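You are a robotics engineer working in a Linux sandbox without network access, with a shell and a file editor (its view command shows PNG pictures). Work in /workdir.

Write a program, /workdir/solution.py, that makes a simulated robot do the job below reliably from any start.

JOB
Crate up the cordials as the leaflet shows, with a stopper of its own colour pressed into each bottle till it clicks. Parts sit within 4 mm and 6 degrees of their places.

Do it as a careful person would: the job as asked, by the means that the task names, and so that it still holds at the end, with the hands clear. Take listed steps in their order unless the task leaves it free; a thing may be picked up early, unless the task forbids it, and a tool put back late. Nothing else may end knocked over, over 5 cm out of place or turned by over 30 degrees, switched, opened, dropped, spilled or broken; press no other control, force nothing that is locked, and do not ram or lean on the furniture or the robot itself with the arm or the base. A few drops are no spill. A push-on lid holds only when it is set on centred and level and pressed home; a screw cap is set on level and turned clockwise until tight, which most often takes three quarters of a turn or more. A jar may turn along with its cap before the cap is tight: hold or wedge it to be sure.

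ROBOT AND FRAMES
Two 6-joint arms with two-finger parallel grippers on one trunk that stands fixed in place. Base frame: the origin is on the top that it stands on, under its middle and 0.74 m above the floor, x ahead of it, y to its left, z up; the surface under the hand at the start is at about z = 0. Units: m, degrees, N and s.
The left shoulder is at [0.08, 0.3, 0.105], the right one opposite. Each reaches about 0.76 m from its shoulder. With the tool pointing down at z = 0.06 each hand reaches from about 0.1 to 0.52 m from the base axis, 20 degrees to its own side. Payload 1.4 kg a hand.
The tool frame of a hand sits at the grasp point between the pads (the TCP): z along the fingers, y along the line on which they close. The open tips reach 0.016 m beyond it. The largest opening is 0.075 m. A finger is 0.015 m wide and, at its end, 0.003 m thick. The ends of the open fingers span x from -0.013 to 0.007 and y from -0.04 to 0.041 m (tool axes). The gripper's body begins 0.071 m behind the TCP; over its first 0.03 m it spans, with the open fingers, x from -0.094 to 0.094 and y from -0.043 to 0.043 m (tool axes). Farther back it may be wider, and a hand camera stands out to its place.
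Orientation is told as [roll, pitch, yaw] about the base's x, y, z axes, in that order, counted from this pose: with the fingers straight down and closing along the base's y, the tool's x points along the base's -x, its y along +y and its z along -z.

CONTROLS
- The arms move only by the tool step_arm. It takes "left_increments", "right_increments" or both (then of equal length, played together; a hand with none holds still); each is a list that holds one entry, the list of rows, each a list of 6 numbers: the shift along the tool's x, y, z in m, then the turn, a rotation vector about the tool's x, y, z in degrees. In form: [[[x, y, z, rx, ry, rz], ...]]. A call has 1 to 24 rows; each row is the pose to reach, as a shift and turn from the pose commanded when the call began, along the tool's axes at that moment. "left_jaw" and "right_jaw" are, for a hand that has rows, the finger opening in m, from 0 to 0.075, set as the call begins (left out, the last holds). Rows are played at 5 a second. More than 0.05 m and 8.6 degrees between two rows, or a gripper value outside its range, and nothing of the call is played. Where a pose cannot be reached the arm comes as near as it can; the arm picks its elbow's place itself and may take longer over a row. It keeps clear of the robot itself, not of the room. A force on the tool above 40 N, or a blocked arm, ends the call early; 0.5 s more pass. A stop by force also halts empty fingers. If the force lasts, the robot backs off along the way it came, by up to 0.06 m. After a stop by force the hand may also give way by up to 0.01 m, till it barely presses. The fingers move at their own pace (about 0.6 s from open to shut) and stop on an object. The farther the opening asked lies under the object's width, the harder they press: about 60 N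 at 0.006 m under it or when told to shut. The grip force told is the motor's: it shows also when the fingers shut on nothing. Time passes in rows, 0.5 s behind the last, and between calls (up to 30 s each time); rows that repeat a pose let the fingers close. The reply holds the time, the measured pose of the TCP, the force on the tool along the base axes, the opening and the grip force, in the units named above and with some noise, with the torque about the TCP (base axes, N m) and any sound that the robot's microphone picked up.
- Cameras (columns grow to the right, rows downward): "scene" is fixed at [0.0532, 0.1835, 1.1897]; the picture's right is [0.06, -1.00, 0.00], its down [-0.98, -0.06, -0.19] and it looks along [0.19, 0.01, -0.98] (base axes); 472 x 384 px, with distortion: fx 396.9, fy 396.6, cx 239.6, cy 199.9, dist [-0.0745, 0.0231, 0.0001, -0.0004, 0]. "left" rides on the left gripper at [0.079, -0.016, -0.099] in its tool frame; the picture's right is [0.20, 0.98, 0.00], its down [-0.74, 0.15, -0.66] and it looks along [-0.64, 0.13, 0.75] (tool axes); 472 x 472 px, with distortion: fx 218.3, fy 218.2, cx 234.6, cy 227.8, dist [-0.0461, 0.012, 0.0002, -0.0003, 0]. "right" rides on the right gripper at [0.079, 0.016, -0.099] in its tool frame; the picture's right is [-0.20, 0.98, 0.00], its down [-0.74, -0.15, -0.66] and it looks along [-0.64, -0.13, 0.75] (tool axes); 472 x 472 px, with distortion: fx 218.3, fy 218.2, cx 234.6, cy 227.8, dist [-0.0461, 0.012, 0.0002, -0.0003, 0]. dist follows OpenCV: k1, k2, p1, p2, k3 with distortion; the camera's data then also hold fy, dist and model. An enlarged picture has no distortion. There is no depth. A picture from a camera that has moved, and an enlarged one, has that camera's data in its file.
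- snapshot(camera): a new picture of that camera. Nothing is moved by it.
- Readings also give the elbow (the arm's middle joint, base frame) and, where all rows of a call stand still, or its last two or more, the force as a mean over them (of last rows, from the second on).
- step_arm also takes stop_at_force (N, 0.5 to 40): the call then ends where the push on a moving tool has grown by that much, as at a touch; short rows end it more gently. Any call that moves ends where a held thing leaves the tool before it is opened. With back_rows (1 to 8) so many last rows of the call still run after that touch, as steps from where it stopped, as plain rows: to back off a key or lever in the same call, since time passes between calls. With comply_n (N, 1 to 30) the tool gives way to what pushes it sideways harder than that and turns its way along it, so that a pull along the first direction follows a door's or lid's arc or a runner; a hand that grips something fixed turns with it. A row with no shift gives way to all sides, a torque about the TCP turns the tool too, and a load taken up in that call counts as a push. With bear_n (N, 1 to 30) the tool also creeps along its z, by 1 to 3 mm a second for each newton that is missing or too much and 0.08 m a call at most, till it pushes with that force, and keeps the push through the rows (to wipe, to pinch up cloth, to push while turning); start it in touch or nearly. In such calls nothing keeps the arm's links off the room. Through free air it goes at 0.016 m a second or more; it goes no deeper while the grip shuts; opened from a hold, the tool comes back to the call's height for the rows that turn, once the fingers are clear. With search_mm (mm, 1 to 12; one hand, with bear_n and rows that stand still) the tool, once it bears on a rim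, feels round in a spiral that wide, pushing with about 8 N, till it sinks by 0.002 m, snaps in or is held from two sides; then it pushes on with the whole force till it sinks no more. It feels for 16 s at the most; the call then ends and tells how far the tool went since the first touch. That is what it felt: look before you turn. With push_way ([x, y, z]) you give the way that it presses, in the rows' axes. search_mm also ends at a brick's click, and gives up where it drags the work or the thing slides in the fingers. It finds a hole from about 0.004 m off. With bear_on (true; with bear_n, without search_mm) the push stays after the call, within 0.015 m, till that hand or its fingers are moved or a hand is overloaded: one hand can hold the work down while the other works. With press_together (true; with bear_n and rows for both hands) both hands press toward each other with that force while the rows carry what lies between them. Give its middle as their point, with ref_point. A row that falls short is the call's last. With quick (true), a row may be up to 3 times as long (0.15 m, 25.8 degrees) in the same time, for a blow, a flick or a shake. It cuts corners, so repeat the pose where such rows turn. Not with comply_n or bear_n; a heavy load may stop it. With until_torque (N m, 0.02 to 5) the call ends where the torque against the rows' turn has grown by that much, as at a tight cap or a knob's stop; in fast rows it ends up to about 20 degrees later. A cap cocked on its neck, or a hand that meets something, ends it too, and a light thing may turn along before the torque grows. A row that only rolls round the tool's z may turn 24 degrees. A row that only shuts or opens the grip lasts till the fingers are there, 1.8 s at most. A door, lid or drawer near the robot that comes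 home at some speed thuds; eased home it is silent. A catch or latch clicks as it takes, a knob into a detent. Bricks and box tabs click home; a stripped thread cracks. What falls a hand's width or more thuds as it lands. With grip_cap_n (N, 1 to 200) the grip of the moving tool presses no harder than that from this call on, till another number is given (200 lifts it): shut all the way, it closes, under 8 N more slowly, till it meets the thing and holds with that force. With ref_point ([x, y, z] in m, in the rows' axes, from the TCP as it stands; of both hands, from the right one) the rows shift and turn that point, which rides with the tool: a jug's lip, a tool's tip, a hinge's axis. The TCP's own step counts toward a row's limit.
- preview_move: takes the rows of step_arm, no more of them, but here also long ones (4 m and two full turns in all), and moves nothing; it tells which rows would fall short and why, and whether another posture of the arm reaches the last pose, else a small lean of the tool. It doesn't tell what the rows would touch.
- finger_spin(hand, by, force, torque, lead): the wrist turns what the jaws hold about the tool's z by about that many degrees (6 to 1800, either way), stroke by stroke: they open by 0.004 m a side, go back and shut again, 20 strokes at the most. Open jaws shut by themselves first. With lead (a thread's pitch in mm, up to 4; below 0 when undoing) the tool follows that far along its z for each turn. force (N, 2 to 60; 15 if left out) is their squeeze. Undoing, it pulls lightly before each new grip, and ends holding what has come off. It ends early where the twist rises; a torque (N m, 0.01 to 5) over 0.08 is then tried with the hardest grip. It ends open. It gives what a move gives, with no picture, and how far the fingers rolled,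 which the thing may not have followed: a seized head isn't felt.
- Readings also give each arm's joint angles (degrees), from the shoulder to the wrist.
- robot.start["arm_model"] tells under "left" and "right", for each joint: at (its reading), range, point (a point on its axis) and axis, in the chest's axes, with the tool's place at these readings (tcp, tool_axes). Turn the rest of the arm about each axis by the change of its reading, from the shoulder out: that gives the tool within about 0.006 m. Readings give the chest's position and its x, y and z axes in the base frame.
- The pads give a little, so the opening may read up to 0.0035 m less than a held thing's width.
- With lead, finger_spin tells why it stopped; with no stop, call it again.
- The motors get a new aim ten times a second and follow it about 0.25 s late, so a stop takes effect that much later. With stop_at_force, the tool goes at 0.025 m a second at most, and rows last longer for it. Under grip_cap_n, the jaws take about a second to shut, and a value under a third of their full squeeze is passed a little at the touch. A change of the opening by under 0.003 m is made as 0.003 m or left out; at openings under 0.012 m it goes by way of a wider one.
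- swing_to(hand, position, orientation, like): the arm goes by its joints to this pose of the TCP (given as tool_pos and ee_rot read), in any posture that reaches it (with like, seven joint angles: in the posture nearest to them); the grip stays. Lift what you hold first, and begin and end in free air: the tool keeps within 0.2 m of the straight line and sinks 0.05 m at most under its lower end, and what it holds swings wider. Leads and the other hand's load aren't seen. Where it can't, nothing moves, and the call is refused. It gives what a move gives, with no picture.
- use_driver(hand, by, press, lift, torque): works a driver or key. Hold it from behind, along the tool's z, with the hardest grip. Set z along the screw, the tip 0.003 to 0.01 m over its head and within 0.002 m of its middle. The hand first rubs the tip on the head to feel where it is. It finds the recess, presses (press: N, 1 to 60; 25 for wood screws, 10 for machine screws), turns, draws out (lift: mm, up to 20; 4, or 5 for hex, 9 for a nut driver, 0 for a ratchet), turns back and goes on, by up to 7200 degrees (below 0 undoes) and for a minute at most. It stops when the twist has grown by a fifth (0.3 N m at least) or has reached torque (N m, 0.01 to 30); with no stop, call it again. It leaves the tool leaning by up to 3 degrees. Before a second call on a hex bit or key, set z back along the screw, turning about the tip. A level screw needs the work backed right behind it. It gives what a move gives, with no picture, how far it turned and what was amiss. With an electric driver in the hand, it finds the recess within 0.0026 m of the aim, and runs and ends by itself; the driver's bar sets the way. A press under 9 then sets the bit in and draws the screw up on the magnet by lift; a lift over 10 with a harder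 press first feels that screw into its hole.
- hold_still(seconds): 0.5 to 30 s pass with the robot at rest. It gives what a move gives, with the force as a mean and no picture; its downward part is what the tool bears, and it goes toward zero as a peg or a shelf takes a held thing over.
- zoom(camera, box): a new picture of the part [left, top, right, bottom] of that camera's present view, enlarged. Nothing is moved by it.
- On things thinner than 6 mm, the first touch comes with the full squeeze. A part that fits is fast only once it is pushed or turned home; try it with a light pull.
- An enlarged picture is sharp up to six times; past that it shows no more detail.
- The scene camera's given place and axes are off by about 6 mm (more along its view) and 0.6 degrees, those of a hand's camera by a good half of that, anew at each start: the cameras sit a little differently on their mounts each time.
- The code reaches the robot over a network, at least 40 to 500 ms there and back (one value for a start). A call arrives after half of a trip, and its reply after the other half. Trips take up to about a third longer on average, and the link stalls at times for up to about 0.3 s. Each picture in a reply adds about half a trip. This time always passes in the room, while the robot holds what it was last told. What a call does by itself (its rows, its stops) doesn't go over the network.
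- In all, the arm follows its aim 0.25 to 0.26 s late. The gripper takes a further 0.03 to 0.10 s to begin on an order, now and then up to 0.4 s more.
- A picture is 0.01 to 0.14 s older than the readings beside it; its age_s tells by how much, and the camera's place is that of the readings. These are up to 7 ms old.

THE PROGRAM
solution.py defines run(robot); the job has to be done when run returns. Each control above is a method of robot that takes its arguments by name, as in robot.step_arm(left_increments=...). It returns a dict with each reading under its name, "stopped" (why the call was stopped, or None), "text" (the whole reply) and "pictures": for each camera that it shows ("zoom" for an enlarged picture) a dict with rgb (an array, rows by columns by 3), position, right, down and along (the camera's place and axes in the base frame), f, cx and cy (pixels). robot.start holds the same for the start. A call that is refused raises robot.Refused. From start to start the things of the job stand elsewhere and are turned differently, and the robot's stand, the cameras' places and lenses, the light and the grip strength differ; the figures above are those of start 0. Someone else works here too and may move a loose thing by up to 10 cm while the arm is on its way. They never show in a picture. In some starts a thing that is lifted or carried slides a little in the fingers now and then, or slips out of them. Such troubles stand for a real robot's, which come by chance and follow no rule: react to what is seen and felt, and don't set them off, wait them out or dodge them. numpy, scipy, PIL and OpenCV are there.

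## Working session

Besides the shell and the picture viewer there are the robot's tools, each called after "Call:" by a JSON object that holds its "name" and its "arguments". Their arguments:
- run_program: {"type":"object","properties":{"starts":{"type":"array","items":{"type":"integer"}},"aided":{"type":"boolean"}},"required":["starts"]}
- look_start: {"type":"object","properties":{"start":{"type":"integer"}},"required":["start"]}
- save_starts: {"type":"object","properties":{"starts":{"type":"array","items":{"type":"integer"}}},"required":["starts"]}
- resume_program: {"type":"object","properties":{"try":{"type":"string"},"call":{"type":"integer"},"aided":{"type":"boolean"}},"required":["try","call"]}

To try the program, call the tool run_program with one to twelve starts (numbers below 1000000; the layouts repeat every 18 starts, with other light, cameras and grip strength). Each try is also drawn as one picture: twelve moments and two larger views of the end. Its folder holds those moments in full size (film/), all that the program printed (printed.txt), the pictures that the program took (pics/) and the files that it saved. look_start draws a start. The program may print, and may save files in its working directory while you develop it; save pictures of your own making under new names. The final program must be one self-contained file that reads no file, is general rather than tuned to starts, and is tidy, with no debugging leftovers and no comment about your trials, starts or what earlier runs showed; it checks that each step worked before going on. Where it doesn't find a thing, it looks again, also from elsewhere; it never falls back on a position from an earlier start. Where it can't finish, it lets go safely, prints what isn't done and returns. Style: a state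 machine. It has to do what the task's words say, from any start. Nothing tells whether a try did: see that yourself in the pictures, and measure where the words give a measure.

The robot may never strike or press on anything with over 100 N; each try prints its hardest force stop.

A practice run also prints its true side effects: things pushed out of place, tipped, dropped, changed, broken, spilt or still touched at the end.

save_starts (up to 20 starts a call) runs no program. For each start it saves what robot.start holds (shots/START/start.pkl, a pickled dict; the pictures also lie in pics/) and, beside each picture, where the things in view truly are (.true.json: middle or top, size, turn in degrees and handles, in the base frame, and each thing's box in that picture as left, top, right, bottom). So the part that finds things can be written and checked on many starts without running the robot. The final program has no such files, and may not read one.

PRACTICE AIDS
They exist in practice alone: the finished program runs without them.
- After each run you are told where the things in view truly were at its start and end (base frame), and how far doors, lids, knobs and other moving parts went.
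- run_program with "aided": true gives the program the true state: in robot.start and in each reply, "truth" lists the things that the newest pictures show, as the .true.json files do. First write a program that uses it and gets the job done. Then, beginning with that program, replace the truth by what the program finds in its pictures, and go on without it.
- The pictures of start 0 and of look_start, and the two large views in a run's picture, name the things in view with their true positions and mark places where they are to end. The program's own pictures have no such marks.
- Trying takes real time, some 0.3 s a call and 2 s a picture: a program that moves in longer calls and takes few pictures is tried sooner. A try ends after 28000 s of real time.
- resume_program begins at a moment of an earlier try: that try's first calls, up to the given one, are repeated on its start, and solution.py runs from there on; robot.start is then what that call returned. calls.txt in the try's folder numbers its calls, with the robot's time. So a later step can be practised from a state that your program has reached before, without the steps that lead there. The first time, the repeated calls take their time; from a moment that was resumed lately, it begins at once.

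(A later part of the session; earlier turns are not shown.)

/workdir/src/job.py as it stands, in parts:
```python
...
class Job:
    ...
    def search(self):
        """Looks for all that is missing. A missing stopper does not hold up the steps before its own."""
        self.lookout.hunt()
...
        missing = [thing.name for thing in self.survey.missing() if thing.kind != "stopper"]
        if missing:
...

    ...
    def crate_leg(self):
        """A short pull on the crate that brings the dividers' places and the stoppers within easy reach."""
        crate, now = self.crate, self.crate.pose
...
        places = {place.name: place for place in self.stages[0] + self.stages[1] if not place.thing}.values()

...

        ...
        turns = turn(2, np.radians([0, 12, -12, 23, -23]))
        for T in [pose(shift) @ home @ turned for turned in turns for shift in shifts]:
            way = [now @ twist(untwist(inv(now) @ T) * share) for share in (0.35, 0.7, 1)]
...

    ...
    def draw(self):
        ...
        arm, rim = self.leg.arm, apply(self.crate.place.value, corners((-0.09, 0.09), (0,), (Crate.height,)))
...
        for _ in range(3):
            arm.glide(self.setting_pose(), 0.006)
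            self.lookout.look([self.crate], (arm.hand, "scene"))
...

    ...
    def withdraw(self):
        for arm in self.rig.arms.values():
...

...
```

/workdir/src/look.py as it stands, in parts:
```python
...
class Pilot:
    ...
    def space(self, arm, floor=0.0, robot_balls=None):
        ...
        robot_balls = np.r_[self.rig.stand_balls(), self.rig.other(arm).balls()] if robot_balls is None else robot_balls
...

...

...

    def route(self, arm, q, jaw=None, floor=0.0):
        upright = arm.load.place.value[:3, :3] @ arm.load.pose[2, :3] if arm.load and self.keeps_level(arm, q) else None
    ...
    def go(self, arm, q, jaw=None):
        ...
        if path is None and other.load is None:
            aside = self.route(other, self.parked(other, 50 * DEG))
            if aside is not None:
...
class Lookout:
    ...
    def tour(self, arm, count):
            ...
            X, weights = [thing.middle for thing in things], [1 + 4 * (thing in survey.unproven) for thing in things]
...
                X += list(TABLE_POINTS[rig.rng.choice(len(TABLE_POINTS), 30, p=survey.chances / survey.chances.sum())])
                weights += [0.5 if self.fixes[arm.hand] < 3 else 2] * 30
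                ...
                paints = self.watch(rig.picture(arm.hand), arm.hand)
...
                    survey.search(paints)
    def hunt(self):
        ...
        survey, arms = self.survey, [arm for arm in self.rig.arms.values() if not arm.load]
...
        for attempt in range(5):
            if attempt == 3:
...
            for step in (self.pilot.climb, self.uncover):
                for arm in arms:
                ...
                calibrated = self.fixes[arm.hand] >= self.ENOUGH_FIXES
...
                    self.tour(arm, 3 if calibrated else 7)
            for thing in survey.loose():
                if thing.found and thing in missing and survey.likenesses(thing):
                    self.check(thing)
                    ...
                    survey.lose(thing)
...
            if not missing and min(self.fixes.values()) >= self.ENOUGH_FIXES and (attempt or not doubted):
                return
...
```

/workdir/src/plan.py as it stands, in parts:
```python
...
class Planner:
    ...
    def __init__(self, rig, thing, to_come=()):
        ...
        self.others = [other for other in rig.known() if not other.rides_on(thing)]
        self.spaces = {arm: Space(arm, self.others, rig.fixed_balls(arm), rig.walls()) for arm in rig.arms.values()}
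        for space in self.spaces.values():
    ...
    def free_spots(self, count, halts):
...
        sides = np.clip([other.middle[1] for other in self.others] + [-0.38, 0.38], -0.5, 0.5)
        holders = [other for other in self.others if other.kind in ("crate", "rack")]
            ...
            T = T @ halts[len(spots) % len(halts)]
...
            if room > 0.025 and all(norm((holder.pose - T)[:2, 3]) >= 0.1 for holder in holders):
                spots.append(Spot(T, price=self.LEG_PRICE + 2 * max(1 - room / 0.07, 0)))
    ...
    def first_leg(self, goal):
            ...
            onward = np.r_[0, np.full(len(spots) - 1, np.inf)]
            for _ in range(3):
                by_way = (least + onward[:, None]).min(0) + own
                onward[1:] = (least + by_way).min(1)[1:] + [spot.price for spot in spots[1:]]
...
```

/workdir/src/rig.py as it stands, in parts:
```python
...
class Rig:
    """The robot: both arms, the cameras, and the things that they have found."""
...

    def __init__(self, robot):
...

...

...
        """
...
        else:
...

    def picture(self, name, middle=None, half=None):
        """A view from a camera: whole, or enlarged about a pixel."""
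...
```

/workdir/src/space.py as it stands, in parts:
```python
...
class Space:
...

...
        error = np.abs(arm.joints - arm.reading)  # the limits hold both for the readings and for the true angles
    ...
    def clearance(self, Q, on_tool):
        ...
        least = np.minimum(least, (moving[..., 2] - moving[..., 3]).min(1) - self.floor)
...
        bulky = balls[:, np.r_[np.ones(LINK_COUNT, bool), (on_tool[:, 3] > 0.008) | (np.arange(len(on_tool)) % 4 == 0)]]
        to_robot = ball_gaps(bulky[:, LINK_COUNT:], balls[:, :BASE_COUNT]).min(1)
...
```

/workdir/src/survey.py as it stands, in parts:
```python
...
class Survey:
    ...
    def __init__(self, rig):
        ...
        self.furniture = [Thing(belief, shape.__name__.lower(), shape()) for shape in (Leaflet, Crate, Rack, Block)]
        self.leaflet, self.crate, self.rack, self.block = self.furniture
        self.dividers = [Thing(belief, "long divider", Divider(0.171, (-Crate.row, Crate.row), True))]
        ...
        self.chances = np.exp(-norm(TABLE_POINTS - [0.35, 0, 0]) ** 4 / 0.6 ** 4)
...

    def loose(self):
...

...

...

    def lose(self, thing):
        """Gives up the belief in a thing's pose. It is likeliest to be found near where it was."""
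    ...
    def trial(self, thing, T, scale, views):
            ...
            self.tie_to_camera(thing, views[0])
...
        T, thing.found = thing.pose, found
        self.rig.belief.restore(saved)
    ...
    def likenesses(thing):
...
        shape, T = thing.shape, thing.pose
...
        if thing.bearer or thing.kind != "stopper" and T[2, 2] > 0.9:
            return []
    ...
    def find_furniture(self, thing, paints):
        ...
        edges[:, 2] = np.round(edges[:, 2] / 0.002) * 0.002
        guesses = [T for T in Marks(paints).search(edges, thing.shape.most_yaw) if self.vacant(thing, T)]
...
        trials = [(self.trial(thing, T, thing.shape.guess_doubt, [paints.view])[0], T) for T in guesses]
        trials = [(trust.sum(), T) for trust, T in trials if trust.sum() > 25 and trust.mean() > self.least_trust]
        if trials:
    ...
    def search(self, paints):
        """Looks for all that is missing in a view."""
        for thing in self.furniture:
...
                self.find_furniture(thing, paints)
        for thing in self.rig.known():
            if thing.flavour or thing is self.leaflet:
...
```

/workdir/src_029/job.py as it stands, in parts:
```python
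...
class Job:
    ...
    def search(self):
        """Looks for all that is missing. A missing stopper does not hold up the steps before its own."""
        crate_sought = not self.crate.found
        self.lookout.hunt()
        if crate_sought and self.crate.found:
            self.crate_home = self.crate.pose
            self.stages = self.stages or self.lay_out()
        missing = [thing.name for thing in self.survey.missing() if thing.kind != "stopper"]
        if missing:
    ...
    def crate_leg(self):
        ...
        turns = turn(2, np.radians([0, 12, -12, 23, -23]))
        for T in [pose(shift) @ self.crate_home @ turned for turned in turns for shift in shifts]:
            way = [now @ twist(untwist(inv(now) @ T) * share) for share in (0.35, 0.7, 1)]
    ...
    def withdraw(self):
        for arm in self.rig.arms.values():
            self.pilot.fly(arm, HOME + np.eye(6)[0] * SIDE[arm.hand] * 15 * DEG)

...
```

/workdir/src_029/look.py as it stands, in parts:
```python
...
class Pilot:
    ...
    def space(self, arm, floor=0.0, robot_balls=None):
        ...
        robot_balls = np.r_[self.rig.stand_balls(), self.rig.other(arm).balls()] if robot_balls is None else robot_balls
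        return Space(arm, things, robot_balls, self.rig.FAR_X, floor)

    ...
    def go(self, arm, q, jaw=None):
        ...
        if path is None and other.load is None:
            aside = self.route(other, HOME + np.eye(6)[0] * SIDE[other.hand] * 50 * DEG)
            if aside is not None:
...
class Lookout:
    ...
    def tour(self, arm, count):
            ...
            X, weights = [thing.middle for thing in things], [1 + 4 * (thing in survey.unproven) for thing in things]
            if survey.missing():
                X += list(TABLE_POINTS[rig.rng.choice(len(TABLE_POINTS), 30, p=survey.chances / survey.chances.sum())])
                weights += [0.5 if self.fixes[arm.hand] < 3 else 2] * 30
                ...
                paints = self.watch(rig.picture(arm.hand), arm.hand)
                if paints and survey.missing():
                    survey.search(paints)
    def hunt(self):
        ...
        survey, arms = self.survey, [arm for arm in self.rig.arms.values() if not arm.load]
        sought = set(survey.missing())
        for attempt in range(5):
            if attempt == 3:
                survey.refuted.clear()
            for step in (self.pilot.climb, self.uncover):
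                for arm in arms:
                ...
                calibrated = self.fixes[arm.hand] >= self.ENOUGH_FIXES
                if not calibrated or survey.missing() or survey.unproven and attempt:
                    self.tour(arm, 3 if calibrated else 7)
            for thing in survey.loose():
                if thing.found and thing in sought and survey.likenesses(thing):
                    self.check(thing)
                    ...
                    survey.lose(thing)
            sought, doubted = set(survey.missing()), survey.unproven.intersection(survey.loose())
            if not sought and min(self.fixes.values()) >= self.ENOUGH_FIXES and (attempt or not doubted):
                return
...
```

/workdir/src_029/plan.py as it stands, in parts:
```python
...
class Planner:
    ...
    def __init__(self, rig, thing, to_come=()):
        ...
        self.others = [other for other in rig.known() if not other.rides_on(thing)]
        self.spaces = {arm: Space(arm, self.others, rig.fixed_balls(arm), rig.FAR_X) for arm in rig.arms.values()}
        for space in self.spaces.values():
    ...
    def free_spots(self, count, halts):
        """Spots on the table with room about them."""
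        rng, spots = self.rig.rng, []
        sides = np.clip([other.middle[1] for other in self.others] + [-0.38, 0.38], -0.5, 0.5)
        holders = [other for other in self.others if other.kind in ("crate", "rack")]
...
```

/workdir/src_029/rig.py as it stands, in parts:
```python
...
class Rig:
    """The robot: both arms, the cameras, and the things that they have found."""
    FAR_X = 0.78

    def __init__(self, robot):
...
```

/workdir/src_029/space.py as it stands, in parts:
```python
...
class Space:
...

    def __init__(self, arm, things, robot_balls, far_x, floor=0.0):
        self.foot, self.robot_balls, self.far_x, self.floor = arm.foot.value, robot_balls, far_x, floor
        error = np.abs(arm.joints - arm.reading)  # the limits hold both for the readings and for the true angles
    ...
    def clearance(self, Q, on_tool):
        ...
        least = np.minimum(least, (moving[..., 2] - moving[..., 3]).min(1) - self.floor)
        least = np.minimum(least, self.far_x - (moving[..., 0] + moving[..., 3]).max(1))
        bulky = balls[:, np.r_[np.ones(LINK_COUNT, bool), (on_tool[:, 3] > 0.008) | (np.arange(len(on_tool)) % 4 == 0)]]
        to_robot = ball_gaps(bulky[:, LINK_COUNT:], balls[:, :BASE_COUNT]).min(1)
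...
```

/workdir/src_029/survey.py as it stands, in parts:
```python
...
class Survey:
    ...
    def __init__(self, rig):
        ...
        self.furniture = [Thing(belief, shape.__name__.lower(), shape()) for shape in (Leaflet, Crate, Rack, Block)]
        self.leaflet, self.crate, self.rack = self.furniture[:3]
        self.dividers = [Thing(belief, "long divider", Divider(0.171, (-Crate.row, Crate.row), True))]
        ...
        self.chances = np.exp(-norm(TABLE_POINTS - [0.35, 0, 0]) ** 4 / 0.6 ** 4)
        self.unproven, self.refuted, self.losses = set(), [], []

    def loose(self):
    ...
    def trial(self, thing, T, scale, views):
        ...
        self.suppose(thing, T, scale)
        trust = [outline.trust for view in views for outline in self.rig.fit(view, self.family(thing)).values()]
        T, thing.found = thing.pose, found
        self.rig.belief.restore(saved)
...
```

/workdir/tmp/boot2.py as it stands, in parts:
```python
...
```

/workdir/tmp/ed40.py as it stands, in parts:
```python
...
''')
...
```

View /workdir/tmp/a.png

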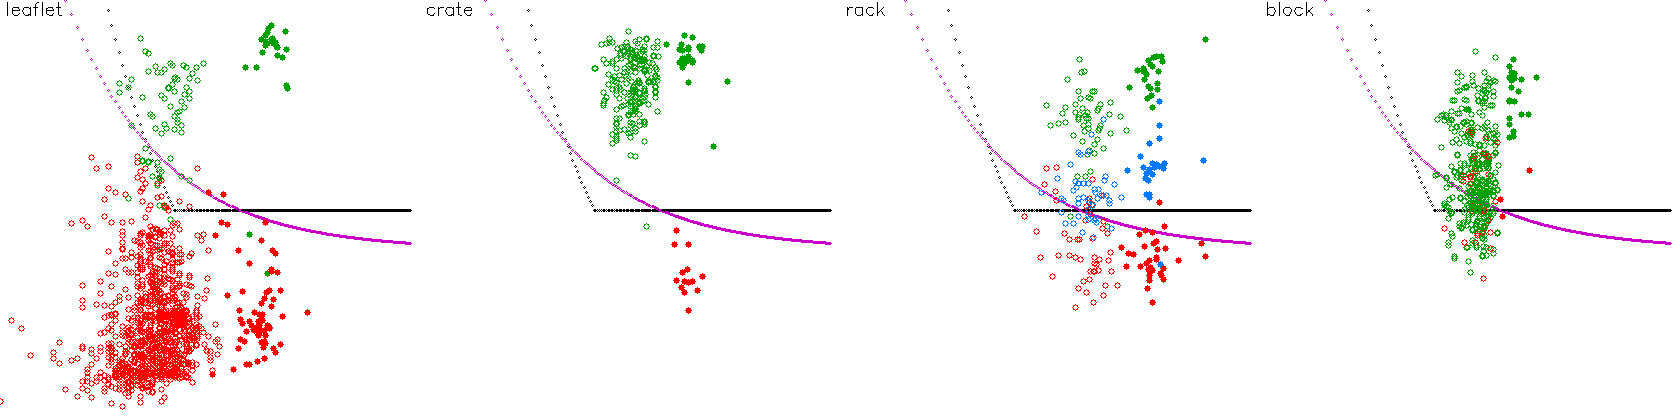

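```bash
cd /workdir; cat > tmp/e1.py <<'EOF'
from ed1 import sub
f='src/survey.py'
# furniture threshold and rack flips
sub(f,'''        guesses = [T for T in Marks(paints).search(edges, thing.shape.most_yaw) if self.vacant(thing, T)]
''','''        guesses = [T for T in Marks(paints).search(edges, thing.shape.most_yaw) if self.vacant(thing, T)]
        guesses += [T @ turn(2, np.pi) for T in guesses if thing is self.rack]
''')
sub(f,'trust.sum() > 25 and trust.mean() > 0.5]','trust.sum() > 25 and trust.mean() > self.least_trust]')
sub(f,'''        self.unproven, self.refuted, self.losses = set(), [], []
''','''        self.unproven, self.refuted, self.losses, self.least_trust = set(), [], [], 0.65
''')
sub(f,'''    def lose(self, thing):''','''    def sought(self):
        """What is missing, and the furniture that is only to be kept clear of and has not been seen."""
        return self.missing() + [thing for thing in (self.leaflet, self.block) if not thing.found]

    def lower_the_bar(self):
        """From now on weaker guesses count, and those that were refuted count again."""
        self.refuted, self.least_trust = [], 0.5

    def lose(self, thing):''')
sub(f,'self.leaflet, self.crate, self.rack = self.furniture[:3]','self.leaflet, self.crate, self.rack, self.block = self.furniture')
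sub(f,'''        trust = [outline.trust for view in views for outline in self.rig.fit(view, self.family(thing)).values()]
''','''        parts = [part for part in self.family(thing) if part is not self.rack or not found]
        trust = [outline.trust for view in views for outline in self.rig.fit(view, parts).values()]
''')
sub(f,'''        """Other poses in which a bottle or stopper on the table would look much the same from afar."""
        shape, T = thing.shape, thing.pose
''','''        """Other poses in which a thing on the table would look much the same from afar."""
        shape, T = thing.shape, thing.pose
        if thing.kind == "rack":
            return [T @ turn(2, np.pi)]
''')
sub(f,'''        for thing in self.furniture:
            if not thing.found:
                self.find_furniture(thing, paints)
''','''        for thing in self.furniture:
            if thing in self.sought():
                self.find_furniture(thing, paints)
''')
f='src/look.py'
sub(f,'''            if survey.missing():
                X +=''','''            if survey.sought():
                X +=''')
sub(f,'if paints and survey.missing():','if paints and survey.sought():')
sub(f,'''        sought = set(survey.missing())
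        for attempt in range(5):
            if attempt == 3:
                survey.refuted.clear()
''','''        missing = survey.missing()
        for attempt in range(5):
            if attempt == 3:
                survey.lower_the_bar()
''')
sub(f,'if not calibrated or survey.missing() or survey.unproven and attempt:','if not calibrated or survey.sought() or survey.unproven and attempt:')
sub(f,'if thing.found and thing in sought and','if thing.found and thing in missing and')
sub(f,'''            sought, doubted = set(survey.missing()), survey.unproven.intersection(survey.loose())
            if not sought and min''','''            missing, doubted = survey.missing(), survey.sought() or survey.unproven.intersection(survey.loose())
            if not missing and min''')
# walls
sub(f,'return Space(arm, things, robot_balls, self.rig.FAR_X, floor)','return Space(arm, things, robot_balls, self.rig.walls(), floor)')
sub(f,'''    def route(self, arm, q, jaw=None, floor=0.0):''','''    def parked(self, arm, swivel):
        """A free posture with the hand high up, swung outward by about this angle."""
        Q = HOME + np.outer(swivel + np.radians([0, 20, -20, 40, -40, 60]), np.eye(6)[0] * SIDE[arm.hand])
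        return Q[np.minimum(self.space(arm).clearance(Q, arm.on_tool()), 0.026).argmax()]

    def route(self, arm, q, jaw=None, floor=0.0):''')
sub(f,'self.route(other, HOME + np.eye(6)[0] * SIDE[other.hand] * 50 * DEG)','self.route(other, self.parked(other, 50 * DEG))')
f='src/space.py'
sub(f,'''    def __init__(self, arm, things, robot_balls, far_x, floor=0.0):
        self.foot, self.robot_balls, self.far_x, self.floor = arm.foot.value, robot_balls, far_x, floor''','''    def __init__(self, arm, things, robot_balls, walls, floor=0.0):
        self.foot, self.robot_balls, self.walls, self.floor = arm.foot.value, robot_balls, walls, floor''')
sub(f,'''        least = np.minimum(least, self.far_x - (moving[..., 0] + moving[..., 3]).max(1))
''','''        for *normal, distance in self.walls:
            least = np.minimum(least, distance - (moving @ [*normal, 1]).max(1))
''')
f='src/rig.py'
sub(f,'''    FAR_X = 0.78
''','''    ROOM_BEHIND = {"leaflet": 0.135, "block": 0.5}  # the least distance from a thing's middle to the wall
''')
sub(f,'''    def picture(self, name, middle=None, half=None):''','''    def walls(self):
        """Upright planes (normal, distance) that fence off the wall behind the table, wherever that may be.

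        The block lies along the table, and the leaflet stands about square to it.
        """
        things = [thing for thing in self.known() if thing.bearer is None]
        yaws = {thing.kind: yaw_of(thing.pose) for thing in things}
        if "block" in yaws:
            yaws = np.array([yaws["block"] % np.pi - np.pi / 2])
        else:
            yaws = yaws["leaflet"] + np.radians([-8, 8]) if "leaflet" in yaws else np.radians(range(-45, 46, 15))
        normals = circle(1, 0, yaws)
        distances = [normals @ thing.middle + self.ROOM_BEHIND.get(thing.kind, 0.1) for thing in things]
        return np.c_[normals, np.max(distances + [np.full(len(yaws), 0.6)], 0)]

    def picture(self, name, middle=None, half=None):''')
f='src/plan.py'
sub(f,'rig.fixed_balls(arm), rig.FAR_X)','rig.fixed_balls(arm), rig.walls())')
sub(f,'''        """Spots on the table with room about them."""
        rng, spots = self.rig.rng, []
''','''        """Spots on the table with room about them. The table reaches at least as far back as the arms' feet."""
        rng, spots, ahead = self.rig.rng, [], self.rig.walls()[:, :3]
        rear = np.min([ahead @ arm.foot.value[:3, 3] for arm in self.spaces], 0) + 0.05
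''')
sub(f,'''            room = self.room(T)
            if room > 0.025''','''            room = self.room(T) * (ahead @ T[:3, 3] > rear).all()
            if room > 0.025''')
f='src/job.py'
sub(f,'self.pilot.fly(arm, HOME + np.eye(6)[0] * SIDE[arm.hand] * 15 * DEG)','self.pilot.fly(arm, self.pilot.parked(arm, 15 * DEG))')
sub(f,'''        crate_sought = not self.crate.found
        self.lookout.hunt()
        if crate_sought and self.crate.found:
            self.crate_home = self.crate.pose
            self.stages = self.stages or self.lay_out()
''','''        self.lookout.hunt()
        if self.crate.found and not self.stages:
            self.stages = self.lay_out()
''')
sub(f,'''        crate, now = self.crate, self.crate.pose
''','''        crate, now = self.crate, self.crate.pose
        home = now if self.crate_home is None else self.crate_home
''')
sub(f,'pose(shift) @ self.crate_home @ turned','pose(shift) @ home @ turned')
sub(f,'''        for _ in range(3):
            arm.glide(self.setting_pose(), 0.006)''','''        if self.crate_home is None:
            self.crate_home = self.leg.source.pose
        for _ in range(3):
            arm.glide(self.setting_pose(), 0.006)''')
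sub('tmp/ck.py','''    j.survey.__dict__.setdefault("losses",[])''','''    j.survey.__dict__.setdefault("losses",[]); j.survey.__dict__.setdefault("least_trust",0.65); j.survey.block=j.survey.furniture[3]''')
EOF
./py tmp/e1.py; grep -n "FAR_X\|far_x" src/*.py tmp/trace.py tmp/mkres.py | cut -c1-150; cat tmp/mkres.py; R1=$(ls -d runs/025_* | xargs -n1 basename); R2=$(ls -d runs/029_* | xargs -n1 basename); (./py tmp/boot.py $R1 > tmp/bB1 2>&1) & ./py tmp/boot.py $R2 > tmp/bB2 2>&1; wait; sh tmp/short.sh tmp/bB1 tmp/bB2 | sed -e 's/along//; s/scene@.. .s//; s/+++++++/7/g; s/bad \[\]//g; s/miss \[\]//g'
```

```text
src/job.py:77:        far_x, far_y = np.where(apply(inv(crate.pose), foot)[:2] > 0, -1, 1)
src/job.py:81:                         (Divider.height, wall, slot)) for side in (far_x, -far_x)]]
src/job.py:85:                           for k in (far_x, 0, -far_x)])
# usage: mkres.py run n [stop-expression]: dev build that goes on from a checkpoint
import sys,subprocess,base64,pickle
run,n=sys.argv[1],int(sys.argv[2]); stop=sys.argv[3] if len(sys.argv)>3 else 'False'; extra=sys.argv[4] if len(sys.argv)>4 else 'pass'
b=base64.b64encode(open('runs/%s/ck/%04d.pkl'%(run,n),'rb').read()).decode()
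open('tmp/_res.py','w').write('''
# ---- dev resume
_CK = %r
def run(robot):
    import base64, io, zlib
    name, b = _pk.loads(base64.b64decode(_CK)); job = _U(io.BytesIO(zlib.decompress(b))).load()
    job.rig.robot = robot; _S['n'] = %d; _S['job'] = job; job.prepare = getattr(job, name); job.troubles = 0
    _S['stop'] = lambda job, name: %s
    %s
    try: job.run()
    finally:
        _pk.dump(_marks, open('marks.pkl', 'wb')); _pk.dump(_verd, open('verd.pkl', 'wb')); print('pictures', _S['pic'], 'time', _S['t'])
''' % (b,n,stop,extra))
s=open('tmp/trace.py').read().replace("robot, self.rig.robot = self.rig.robot, None;","robot, self.rig.robot = self.rig.robot, None; self.__dict__.pop('prepare', None);"); open('tmp/_trace.py','w').write(s)
subprocess.run(['./py','build.py','','tmp/_trace.py','tmp/_res.py','tmp/recorder.py'])
025_84 1.47  -0.97 {7 7}	  med [13. -7.] max 17 sd 9  	 end med [24. 4.] max 29 sd 4  
025_85 1.46  -0.93 {7 7}	  med [ 3. -3.] max 7 sd 9  	 end med [-6. -4.] max 12 sd 5 bad [aB] 
025_86 1.43  -0.92 {7 7}	  med [ 6. -13.] max 17 sd 10  	 end med [5. 6.] max 16 sd 5 bad [longD shortD shortD aB rB rS] 
025_87 0.98  -0.62 {7 7}	  med [ 9. -4.] max 19 sd 14  miss [block aB rS]	 end med [ 2. -8.] max 36 sd 4 bad [aB pS] 
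025_88 1.08  -0.94 {7 7}	  med [-1. -6.] max 8 sd 7  	 end med [-3. -5.] max 11 sd 4  
025_89 1.42  -0.97 {7 7}	  med [15. -6.] max 18 sd 10  	 end med [ 6. -7.] max 10 sd 6 bad [aS] 
025_90 1.18  -0.97 {7 7}	  med [-1. 0.] max 3 sd 8  	 end med [-5. -2.] max 8 sd 5  
025_91 1.06  -0.66 {7 7}	  med [11. 14.] max 20 sd 15  miss [block aB rS]	 end med [-10. 2.] max 13 sd 5  miss [block]
025_92 1.17  -0.97 {7 7}	  med [ 6. -7.] max 26 sd 8 bad [rB] 	 end med [ 2. -1.] max 24 sd 4 bad [rB] 
025_93 1.05  -0.93 {7 7}	  med [ 4. -8.] max 11 sd 8  	 end med [-12. -7.] max 19 sd 3  
025_94 1.10  -0.90 {7 7}	  med [ 2. -1.] max 6 sd 9  miss [aS]	 end med [ 3. -2.] max 11 sd 3  
025_95 1.15  -0.98 {7 7}	  med [ 5. -1.] max 10 sd 7  	 end med [-8. -2.] max 15 sd 4  
029_100 1.08  -0.96 {7 7}	  med [ 2. -6.] max 10 sd 7  	 end med [-4. 1.] max 11 sd 4  
029_101 0.37  -0.30 {7+++ 7}	  med [-0. -2.] max 139 sd 0 bad [pB aB rB rB pS aS aS rS] miss [crate pB rS]	 end med [ 2. -2.] max 134 sd 4 bad [rB pS pS] 
029_102 1.45  -0.95 {7 7}	  med [ 8. -1.] max 94 sd 9 bad [longD shortD] 	 end med [19. -3.] max 89 sd 4 bad [longD shortD pS] 
029_103 0.39  -0.26 {7 ++}	  med [-1. -1.] max 458 sd 12 bad [pS aS aS] miss [leaflet rack pB rB]	 end med [-1. -3.] max 451 sd 5 bad [pS aS aS] 
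029_104 1.15  -0.95 {7 7}	  med [ 5. -6.] max 18 sd 8 bad [pS] 	 end med [9. 0.] max 15 sd 4  
029_105 0.96  -0.76 {7 7}	  med [ 4. -0.] max 9 sd 11  miss [block pB aS rS]	 end med [5. 8.] max 12 sd 4  
029_106 1.07  -0.92 {7 7}	  med [13. 2.] max 17 sd 7  	 end med [-0. -0.] max 7 sd 4  
029_107 1.03  -0.93 {7 7}	  med [ 8. -7.] max 15 sd 9  miss [pB]	 end med [ 5. -6.] max 11 sd 5  
029_96 1.13  -0.96 {7 7}	  med [ -2. -10.] max 16 sd 8  	 end med [ 4. -1.] max 6 sd 4  
029_97 1.43  -0.92 {7 7}	  med [ 4. -11.] max 619 sd 10 bad [pS] miss [aB]	 end med [ 5. -0.] max 603 sd 4 bad [pS rS] 
029_98 0.85  -0.71 {7 +++++}	  med [1. 2.] max 5 sd 11  miss [pB rB]	 end med [ 0. -3.] max 7 sd 5  
029_99 1.12  -0.53 {7 7}	  med [13. 8.] max 18 sd 18  miss [pB aB aB rB aS]	 end med [-4. 1.] max 9 sd 4  
```

```bash
cd /workdir; cat > tmp/t68.py <<'EOF'
from boot import *
f=Survey.trial
def g(s,t,T,sc,v):
    r=f(s,t,T,sc,v)
    if not t.flavour: print('   trial',t.name,(T[:2,3]*1e3).round(),round(yaw_of(T)/DEG),'->',(r[1][:2,3]*1e3).round(),len(r[0]),'%.2f %.0f'%(r[0].mean(),r[0].sum()))
    return r
Survey.trial=g
exec(open('tmp/boot2.py').read())
EOF
sed -i 's/boot(run,0,18)/boot(run,0,END)/; s/^for run in sys.argv\[1:\]:/for run,END in zip(sys.argv[1::2],map(int,sys.argv[2::2])):/' tmp/boot2.py; ./py tmp/t68.py 029_start102 16 029_start101 13 | cut -c1-170
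```

```text
Traceback (most recent call last):
  File "/workdir/tmp/t68.py", line 8, in <module>
    exec(open('tmp/boot2.py').read())
    ~~~~^^^^^^^^^^^^^^^^^^^^^^^^^^^^^
  File "<string>", line 10, in <module>
  File "/workdir/tmp/boot.py", line 34, in boot
    t0=time.time(); j.survey.search(j.lookout.watch(stitched(tiles),'scene')); tiles=[]; scenes+=1
                    ~~~~~~~~~~~~~~~^^^^^^^^^^^^^^^^^^^^^^^^^^^^^^^^^^^^^^^^^^
  File "/workdir/src/survey.py", line 374, in search
    self.find_furniture(thing, paints)
    ~~~~~~~~~~~~~~~~~~~^^^^^^^^^^^^^^^
  File "/workdir/src/survey.py", line 341, in find_furniture
    trials = [(self.trial(thing, T, thing.shape.guess_doubt, [paints.view])[0], T) for T in guesses]
               ~~~~~~~~~~^^^^^^^^^^^^^^^^^^^^^^^^^^^^^^^^^^^^^^^^^^^^^^^^^^
  File "/workdir/tmp/t68.py", line 4, in g
    r=f(s,t,T,sc,v)
TypeError: Survey.accept() takes 4 positional arguments but 5 were given
```

```bash
cd /workdir; sed -i 's/^f=Survey.trial/ft=Survey.trial/; s/r=f(s,t,T,sc,v)/r=ft(s,t,T,sc,v)/' tmp/t68.py; ./py tmp/t68.py 029_start102 16 029_start101 13 | cut -c1-170
```

```text
   trial leaflet [603.  93.] 9 -> [629.  91.] 135 0.95 129
   trial leaflet [702. 147.] 3 -> [636.  69.] 134 0.34 46
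   trial leaflet [708. 186.] -4 -> [708. 186.] 101 0.23 23
   trial leaflet [714. 315.] -59 -> [718. 282.] 82 0.47 38
   accept leaflet moved [26. -2.] 0 deg err [0. 0. 0.] sup 0.97 cam [-0.   0.6  5.1  0.8  0.5 -0.2]
   trial crate [ 384. -222.] -87 -> [ 384. -226.] 135 0.83 112
   trial crate [306.  63.] 56 -> [295.  69.] 131 0.33 43
   accept crate moved [ 0. -4.] 0 deg err [ 7. -1. -0.] sup 0.85 cam [ 0.1 -0.5 -4.7 -0.1  0.2 -0.1]
   trial rack [321.  78.] -124 -> [318.  75.] 227 0.82 186
   trial rack [321.  78.] 56 -> [319.  75.] 231 0.81 186
   trial rack [306.  60.] -133 -> [298.  58.] 224 0.60 134
   trial rack [ 267. -234.] 90 -> [ 261. -239.] 212 0.23 49
   trial rack [321.  78.] 56 -> [318.  75.] 231 0.80 185
   trial rack [321.  78.] -124 -> [318.  75.] 226 0.82 185
   trial rack [306.  60.] 47 -> [313.  58.] 232 0.71 165
   trial rack [ 267. -234.] -90 -> [ 261. -239.] 213 0.27 58
   accept rack moved [-2. -3.] -1 deg err [0. 0. 0.] sup 0.90 cam [ 0.2 -0.1  0.   0.  -0.   0. ]
   trial block [ 252. -201.] -90 -> [ 252. -202.] 115 0.69 79
   trial block [ 252. -201.] 90 -> [ 252. -202.] 115 0.69 79
   accept block moved [ 0. -1.] 1 deg err [0. 0. 0.] sup 0.70 cam [ 0.  -0.  -0.6 -0.   0.  -0. ]
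   accept rhubarb bottle moved [0. 0.] 0 deg err [ 5.  2. -1.] sup 0.40 cam [0. 0. 0. 0. 0. 0.]
   accept plum bottle moved [0. 0.] 0 deg err [ 8.  1. -1.] sup 0.44 cam [0. 0. 0. 0. 0. 0.]
   accept apple bottle moved [0. 0.] 0 deg err [ 8. -0. -1.] sup 0.52 cam [0. 0. 0. 0. 0. 0.]
   accept rhubarb bottle moved [0. 0.] 0 deg err [ 5.  1. -1.] sup 0.41 cam [0. 0. 0. 0. 0. 0.]
   accept apple bottle moved [0. 0.] 0 deg err [10.  2. -1.] sup 0.41 cam [0. 0. 0. 0. 0. 0.]
   accept plum bottle moved [0. 0.] 0 deg err [ 9. -1. -1.] sup 0.46 cam [0. 0. 0. 0. 0. 0.]
   accept rhubarb stopper moved [0. 0.] 0 deg err [11. -2. -0.] sup 0.60 cam [0. 0. 0. 0. 0. 0.]
   accept apple stopper moved [0. 0.] 0 deg err [11.  0. -0.] sup 0.45 cam [0. 0. 0. 0. 0. 0.]
   accept rhubarb stopper moved [0. 0.] 0 deg err [ 8. -1. -0.] sup 0.51 cam [0. 0. 0. 0. 0. 0.]
   accept plum stopper moved [0. 0.] 0 deg err [10. -1. -1.] sup 0.77 cam [0. 0. 0. 0. 0. 0.]
   accept apple stopper moved [0. 0.] 0 deg err [13. -7. -2.] sup 0.49 cam [0. 0. 0. 0. 0. 0.]
   accept plum stopper moved [0. 0.] 0 deg err [22.  2.  2.] sup 0.53 cam [0. 0. 0. 0. 0. 0.]
029_start102 cam z 1.45 along -0.95 {'left': '', 'right': ''}
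  scene@16 5s med [ 8. -1.] max 94 sd 9 bad ['long divider', 'short divider'] miss []
  end   med [ 8. -1.] max 94 sd 9 bad ['long divider', 'short divider'] miss []
   trial leaflet [666. 318.] 1 -> [666. 347.] 164 0.81 133
   trial leaflet [666. 339.] 0 -> [665. 346.] 165 0.80 133
   trial leaflet [759. 258.] 36 -> [759. 258.] 204 0.24 50
   trial leaflet [756.  12.] 33 -> [728.  72.] 131 0.47 61
   accept leaflet moved [-0. 29.] -1 deg err [0. 0. 0.] sup 0.82 cam [-0.1 -3.  -3.1 -0.7 -0.2  0.8]
   trial crate [399. 105.] 16 -> [399. 110.] 199 0.50 99
   trial rack [381. 339.] -105 -> [380. 341.] 362 0.81 292
   trial rack [381. 342.] 75 -> [381. 344.] 365 0.54 197
   trial rack [546. 348.] 125 -> [554. 338.] 306 0.41 125
   trial rack [558. 330.] -56 -> [553. 333.] 307 0.37 114
   trial rack [381. 339.] 75 -> [382. 344.] 359 0.54 195
   trial rack [381. 342.] -105 -> [380. 341.] 362 0.81 292
   trial rack [546. 348.] -55 -> [539. 356.] 331 0.37 124
   trial rack [558. 330.] 124 -> [556. 331.] 294 0.42 124
   accept rack moved [-1.  2.] 0 deg err [0. 0. 0.] sup 0.54 cam [ 0.6  2.9  1.3  0.1 -0.   0.2]
   trial block [243. 105.] -90 -> [243. 105.] 147 0.77 114
   trial block [243. 105.] 90 -> [243. 105.] 147 0.77 114
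   accept block moved [ 0. -0.] 0 deg err [-2.  5. -0.] sup 0.78 cam [ 0.   0.7  0.6  0.1 -0.  -0. ]
   accept rhubarb bottle moved [0. 0.] 0 deg err [-6.  6. -1.] sup 0.64 cam [0. 0. 0. 0. 0. 0.]
   accept plum bottle moved [0. 0.] 0 deg err [  3. -14.  -0.] sup 0.56 cam [0. 0. 0. 0. 0. 0.]
   accept apple bottle moved [0. 0.] 0 deg err [-3. -2. -1.] sup 0.64 cam [0. 0. 0. 0. 0. 0.]
   accept apple bottle moved [0. 0.] 0 deg err [  6. -17.  -0.] sup 0.52 cam [0. 0. 0. 0. 0. 0.]
   accept rhubarb bottle moved [0. 0.] 0 deg err [ 10. -55.  -1.] sup 0.33 cam [0. 0. 0. 0. 0. 0.]
   accept plum stopper moved [0. 0.] 0 deg err [ 5. -4. -0.] sup 0.75 cam [0. 0. 0. 0. 0. 0.]
   accept apple stopper moved [0. 0.] 0 deg err [-3.  7. -0.] sup 0.61 cam [0. 0. 0. 0. 0. 0.]
   accept apple stopper moved [0. 0.] 0 deg err [-2.  8. -0.] sup 0.62 cam [0. 0. 0. 0. 0. 0.]
   accept rhubarb stopper moved [0. 0.] 0 deg err [-2.  9. -0.] sup 0.69 cam [0. 0. 0. 0. 0. 0.]
   accept plum stopper moved [0. 0.] 0 deg err [ -6. 139.  -1.] sup 0.38 cam [0. 0. 0. 0. 0. 0.]
029_start101 cam z 0.37 along -0.29 {'left': '', 'right': ''}
  scene@13 5s med [ 1. -2.] max 139 sd 0 bad ['plum bottle', 'apple bottle', 'rhubarb bottle', 'rhubarb bottle', 'plum stopper', 'apple stopper', 'apple stopper', 'rhubar
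  end   med [ 1. -2.] max 139 sd 0 bad ['plum bottle', 'apple bottle', 'rhubarb bottle', 'rhubarb bottle', 'plum stopper', 'apple stopper', 'apple stopper', 'rhubarb stop
```

```bash
cd /workdir; ./lg 029_start102 40 140 | grep -v "fit scene 0\|glide\|THING\|zero" | cut -c1-150 | head -40; ls runs/029_start102/ck | head -5
```

```text
 41 fit right 0.92 0.60 0.41 0.52 0.36 0.50 0.39 0.57 0.51 0.67 0.45 0.38
 44 fit right 0.77 0.68 0.38 0.46 0.46 0.68 0.45 0.73 0.43 0.53
 47 fit right 0.65 0.57 0.25 0.38 0.38 0.33 0.55 0.40 0.38 0.47
 50 fit right 0.42 0.52 0.45 0.65 0.51 0.83 0.08 0.74
 52 fit left 0.75 0.93 0.35
 52 BETTER plum stopper [ 6.1 1. 41. 175.5 -0.6 -27.3] err[20.8 6.6 3.9] tilt 99.6/64
 52 fit left 0.75 0.93 0.61
 55 fit left 0.79 0.82 0.48 0.58 0.64 0.14
 55 fit right 0.60
 57 fit left 0.87 0.52 0.60 0.10
 57 fit right 0.39
 57 BETTER apple stopper [ 12.9 -0.4 14. 69.8 -20.1 -135.3] err[23. -1.1 -3.8] tilt 54.8/0
 57 fit left 0.87 0.52 0.60 0.55
 57 fit right 0.69
 59 fit left 0.66 0.08 0.63 0.52
 61 fit left 0.87 0.62
 63 fit right 0.76 0.70
 63 CHOOSE
 63 APPROACH crate [ 391.8 -218.6 36.7] right lean 0 [-91.5 -28. 74. ] price 0.2 to [ 391.9 -255.6 -0.3]
 64 go left [-41. -4. -1. -28. -15. -5.] miss [ 1.5 -0.4 0.3]
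 66 go right [ 27. 12. -21. -12. -5. -23.] miss [-4.3 -4.6 -1.3]
 68 fit right 0.54 0.46 0.16 0.22 0.14 0.06 0.14
 69 go right [ 27. 19. -3. -25. -5. -23.] miss [-2.9 -2.4 0.6]
 69 REACH
 71 fit right crate n222 s0.41 err[13.8 6.3 -0.3] tilt 0.1/0
 71 fit scene crate n158 s0.68 err[15. 6.1 -0.3] tilt 0.1/0
 73 fit right crate n210 s0.40 err[14.4 4.7 -0.3] tilt 0.1/0
 73 fit right crate n199 s0.72 err[15.3 5.9 -0.3] tilt 0.1/0
 73 TROUBLE the crate is not between the fingers
 73 RECOVER
 75 CHOOSE
 75 APPROACH crate [ 392.3 -219.1 36.7] right lean 0 [91.5 28. 74. ] price 0.4 to [ 391.9 -242.6 -0.3]
 76 go right [ -2. 12. -21. -19. 2. 6.] miss [-0.6 0.9 -4.4]
 78 fit right 0.85 0.47 0.60 0.53 0.60 0.24
 79 go right [ -2. 8. 11. -48. 2. 6.] miss [-0.5 -0.1 -0.6]
 79 REACH
 81 fit right 0.80 0.62 0.49 0.58 0.73
 81 fit scene crate n124 s0.81 err[15.1 6.3 -0.3] tilt 0.1/0
 83 fit right 0.61 0.52 0.45 0.63 0.73
 84 GRASP
0004.pkl
0063.pkl
0073.pkl
0075.pkl
0097.pkl
```

```bash
cd /workdir; cat > tmp/t69.py <<'EOF'
from boot import *
run=sys.argv[1]; j=boot(run,0,70); rig=j.rig; R=rig.robot
k0=[int(l.split()[0]) for l in open(R.dir+'/log.txt') if ' CHOOSE' in l][0]
for k in range(k0+1,int(sys.argv[2])):
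    n,kw,r=R.log[k]; R.k=k-1
    if n in('step_arm','swing_to'): rig.call(n)
    elif n in ('snapshot','zoom'):
        c=kw['camera']; v=rig.picture(c) if n=='snapshot' else rig.picture(c,np.array([100.,100]),50)
        rel=lambda: inv(j.crate.pose)@(rig.arms[c].pose if c in HANDS else np.eye(4))
        a=rel(); f=rig.fit(v); print(k,n,c,' '.join('%s %.2f'%(t.kind[:3],o.support) for t,o in f.items()),'tool moved',((rel()-a)[:3,3]*1e3).round(1))
for a in rig.arms.values(): print((a.zero.value/DEG).round(1),(untwist(inv(a.nominal_foot)@a.foot.value)*np.repeat([1e3,1/DEG],3)).round(1))
print((untwist(inv(camera_pose(R.start['pictures']['scene']))@rig.scene.value)*np.repeat([1e3,1/DEG],3)).round(1))
EOF
./py tmp/t69.py 029_start102 84 | cut -c1-200
```

```text
029_start102 cam z 1.45 along -0.95 {'left': '+++++++', 'right': '+++++++'}
  scene@16 4s med [ 8. -1.] max 94 sd 9 bad ['long divider', 'short divider'] miss []
  end   med [19. -3.] max 89 sd 4 bad ['long divider', 'short divider', 'plum stopper'] miss []
67 snapshot scene cra 0.81 blo 0.45 lon 0.63 sho 0.70 sho 0.57 bot 0.32 bot 0.40 bot 0.27 bot 0.41 bot 0.43 bot 0.48 sto 0.67 sto 0.38 sto 0.32 sto 0.50 tool moved [0.4 0.1 0. ]
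68 snapshot right cra 0.54 sho 0.59 bot 0.25 bot 0.27 bot 0.15 sto 0.10 sto 0.08 tool moved [-0.3  0.6  1.4]
70 zoom right cra 0.41 blo 0.61 bot 0.10 sto 0.19 tool moved [0.5 1.8 1.8]
71 zoom scene cra 0.75 blo 0.89 bot 0.46 sto 0.30 tool moved [0.4 0.4 0. ]
73 zoom right cra 0.43 blo 0.75 bot 0.14 sto 0.12 tool moved [0.1 0.4 0.1]
77 snapshot scene cra 0.86 blo 0.49 lon 0.66 sho 0.75 sho 0.57 bot 0.33 bot 0.26 bot 0.42 bot 0.46 bot 0.50 sto 0.67 sto 0.67 sto 0.43 sto 0.43 sto 0.47 tool moved [ 0.4 -0.3  0. ]
78 snapshot right cra 0.81 bot 0.47 bot 0.48 bot 0.55 bot 0.58 sto 0.27 tool moved [ 1.  -0.1  1.4]
80 snapshot right cra 0.78 bot 0.56 bot 0.52 bot 0.57 bot 0.65 tool moved [1.4 0.1 0.6]
81 zoom scene cra 0.82 blo 0.87 bot 0.43 sto 0.26 tool moved [-0.   1.6  0.1]
83 snapshot right cra 0.61 bot 0.47 bot 0.50 bot 0.64 bot 0.76 tool moved [0.5 0.2 0.5]
[ 0.9  0.6 -0.2 -2.2 -0.3 -0.8] [ 3.3 -0.9  1.3  0.3 -1.9  0. ]
[ 1.4  0.1 -1.6 -6.7 -2.7 -0.2] [-20.8   5.2  -1.3   0.8   0.1  -0. ]
[ 6.8 -6.4 -1.3  0.6  0.4 -0.5]
```

```bash
cd /workdir; cat > tmp/t70.py <<'EOF'
from ck import *
for d in sorted(glob.glob('runs/02[59]_start*')):
    run=d[5:]; fs=sorted(glob.glob(d+'/ck/*.pkl')); out=[]
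    first=next((f for f in fs if pickle.load(open(f,'rb'))[0]=='choose'),None)
    if not first: continue
    J2=[load(run,int(f[-8:-4])) for f in (first,fs[-1])]
    for h in HANDS:
        for j in J2:
            a=j.rig.arms[h]; x=untwist(inv(a.nominal_foot)@a.foot.value)
            out.append('%4.0f%4.0f z%5.1f%5.1f%5.1f'%(x[0]*1e3,x[1]*1e3,*(a.zero.value[1:4]/DEG)))
    print('%4s'%run[9:],' > '.join(out[:2]),' || ',' > '.join(out[2:]))
EOF
./py tmp/t70.py
```

```text
  84   -1   7 z  0.7 -0.5 -2.2 >   -9   7 z  1.0 -0.1 -2.3  ||   -20  11 z -0.3 -0.0 -8.9 >  -19  10 z  0.2 -1.1 -6.9
  85   -5  -2 z  0.5 -1.2 -0.4 >   -8   6 z  0.5  0.2 -0.9  ||     7   0 z -0.1  0.9  2.6 >   13   6 z  0.1  0.7  2.5
  86   14  -3 z -0.0  0.1  3.6 >   16   4 z  0.4 -0.7  3.9  ||    -9  -9 z  0.7 -0.7 -4.4 >   -8   0 z  0.2 -0.5 -4.6
  87    6   4 z  0.2 -0.0  3.0 >    5   0 z  0.2 -0.4  2.9  ||   -23   5 z  0.3 -1.4 -4.4 >  -23   1 z  0.1 -0.6 -4.2
  88   -6   4 z -0.0  0.0  0.2 >   -5   5 z  0.2 -0.6  0.4  ||    -1   1 z  0.4  0.1  0.9 >   -1   1 z  0.6  0.2  1.4
  89   -8   1 z  0.5 -3.1 -3.0 >   -8   2 z  0.4 -2.4 -2.8  ||     2   5 z  0.0  1.2 -0.0 >    4   4 z  0.3 -0.0  0.9
  90    8  -1 z  0.4 -0.9  1.1 >   10  -2 z  0.3  0.4  0.7  ||     9  -5 z  0.9 -2.0  1.8 >   12  -3 z  0.6 -0.6  1.6
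  91   15  -6 z  0.6  0.4  2.0 >   16  -8 z  0.6  0.1  2.8  ||    10  -9 z  0.4 -0.2  2.1 >    8  -9 z  0.4  0.1  2.5
  92    7   5 z  0.6 -1.7  1.0 >   12   8 z  0.4 -1.0  0.5  ||    11   2 z  0.4 -1.8  0.1 >   13   6 z  0.2 -0.9 -0.0
  93    5 -11 z  0.1 -1.5 -0.0 >    9 -13 z  0.3 -1.0 -0.3  ||    17  -4 z  0.6 -0.2  1.3 >   15  -6 z  0.6  0.2  1.4
  94   12  -6 z  0.2  1.1  3.7 >    9 -12 z  1.0 -0.3  4.5  ||   -19  -9 z  0.3 -0.1 -6.4 >  -15 -13 z  0.4  0.7 -5.9
  95    3   8 z -0.6  0.0  0.8 >    1   7 z  0.1 -0.5  1.6  ||    21   4 z  0.5 -0.6  4.2 >   15   4 z  0.6 -0.9  4.8
 100   12  -1 z  0.1 -0.2  3.3 >    4  -1 z  0.3 -0.3  4.0  ||    11   3 z  0.7 -1.3  0.6 >   15   4 z  0.6 -0.7  0.4
 101    0   0 z  0.0  0.0  0.0 >    3  -4 z  0.0 -0.7  2.0  ||     0   0 z  0.0  0.0  0.0 >   -1  -2 z  0.4  0.4  2.1
 102    3   2 z  0.6  0.5 -2.6 >    1   7 z  0.8  0.1 -2.5  ||   -20   9 z -0.2 -1.2 -7.4 >  -18  11 z -0.0 -1.8 -6.6
 103   -9 -23 z  2.4 -4.6  0.3 >   -1 -29 z  0.8 -4.0 -0.1  ||    13 -31 z -1.7  2.0  1.7 >   11 -33 z  0.3 -0.7  3.0
 104   21  18 z  0.1 -0.9  3.1 >   22  16 z  0.4 -1.0  4.1  ||   -23  17 z  0.1 -0.8 -3.8 >  -27  15 z  0.2 -0.9 -4.3
 105    4   5 z -0.0 -0.6  2.9 >    6   4 z  0.1 -0.3  3.3  ||   -15   3 z -0.3 -1.7 -4.1 >  -16   3 z -0.2 -0.4 -4.1
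 106    3   6 z  0.6 -1.3  0.6 >   -4   3 z  0.5 -1.2  0.5  ||    20   3 z  0.6 -0.5  1.5 >   21   1 z  0.6  0.4  1.2
 107   -3  -7 z  0.2 -1.8 -3.1 >   -2  -7 z  0.4 -1.3 -3.1  ||     6  -7 z  0.6 -1.4  1.4 >    9  -8 z  0.4  0.0  0.9
  96   -3  11 z  0.2 -1.0 -1.4 >   -3  12 z  0.2 -0.1 -1.6  ||    -1  10 z  0.6  0.9 -2.7 >   -2  13 z  0.9 -0.6 -1.8
  97   -1  -1 z  0.4 -0.9 -0.1 >    6  -0 z  0.3  0.0 -0.3  ||     3   3 z -0.1  0.3 -0.8 >    7  -0 z -0.3  0.6 -1.2
  98   -1  -4 z  0.8 -1.5 -1.7 >   -1  -4 z  0.8 -1.5 -1.7  ||     4   0 z  0.5 -0.4  0.3 >    4   0 z  0.5 -0.4  0.3
  99   13 -12 z -0.3 -0.7  0.1 >   10  -9 z  0.4 -0.7  0.0  ||    20 -15 z  0.8 -0.5  2.3 >   19 -11 z  0.9 -0.1  2.0
```

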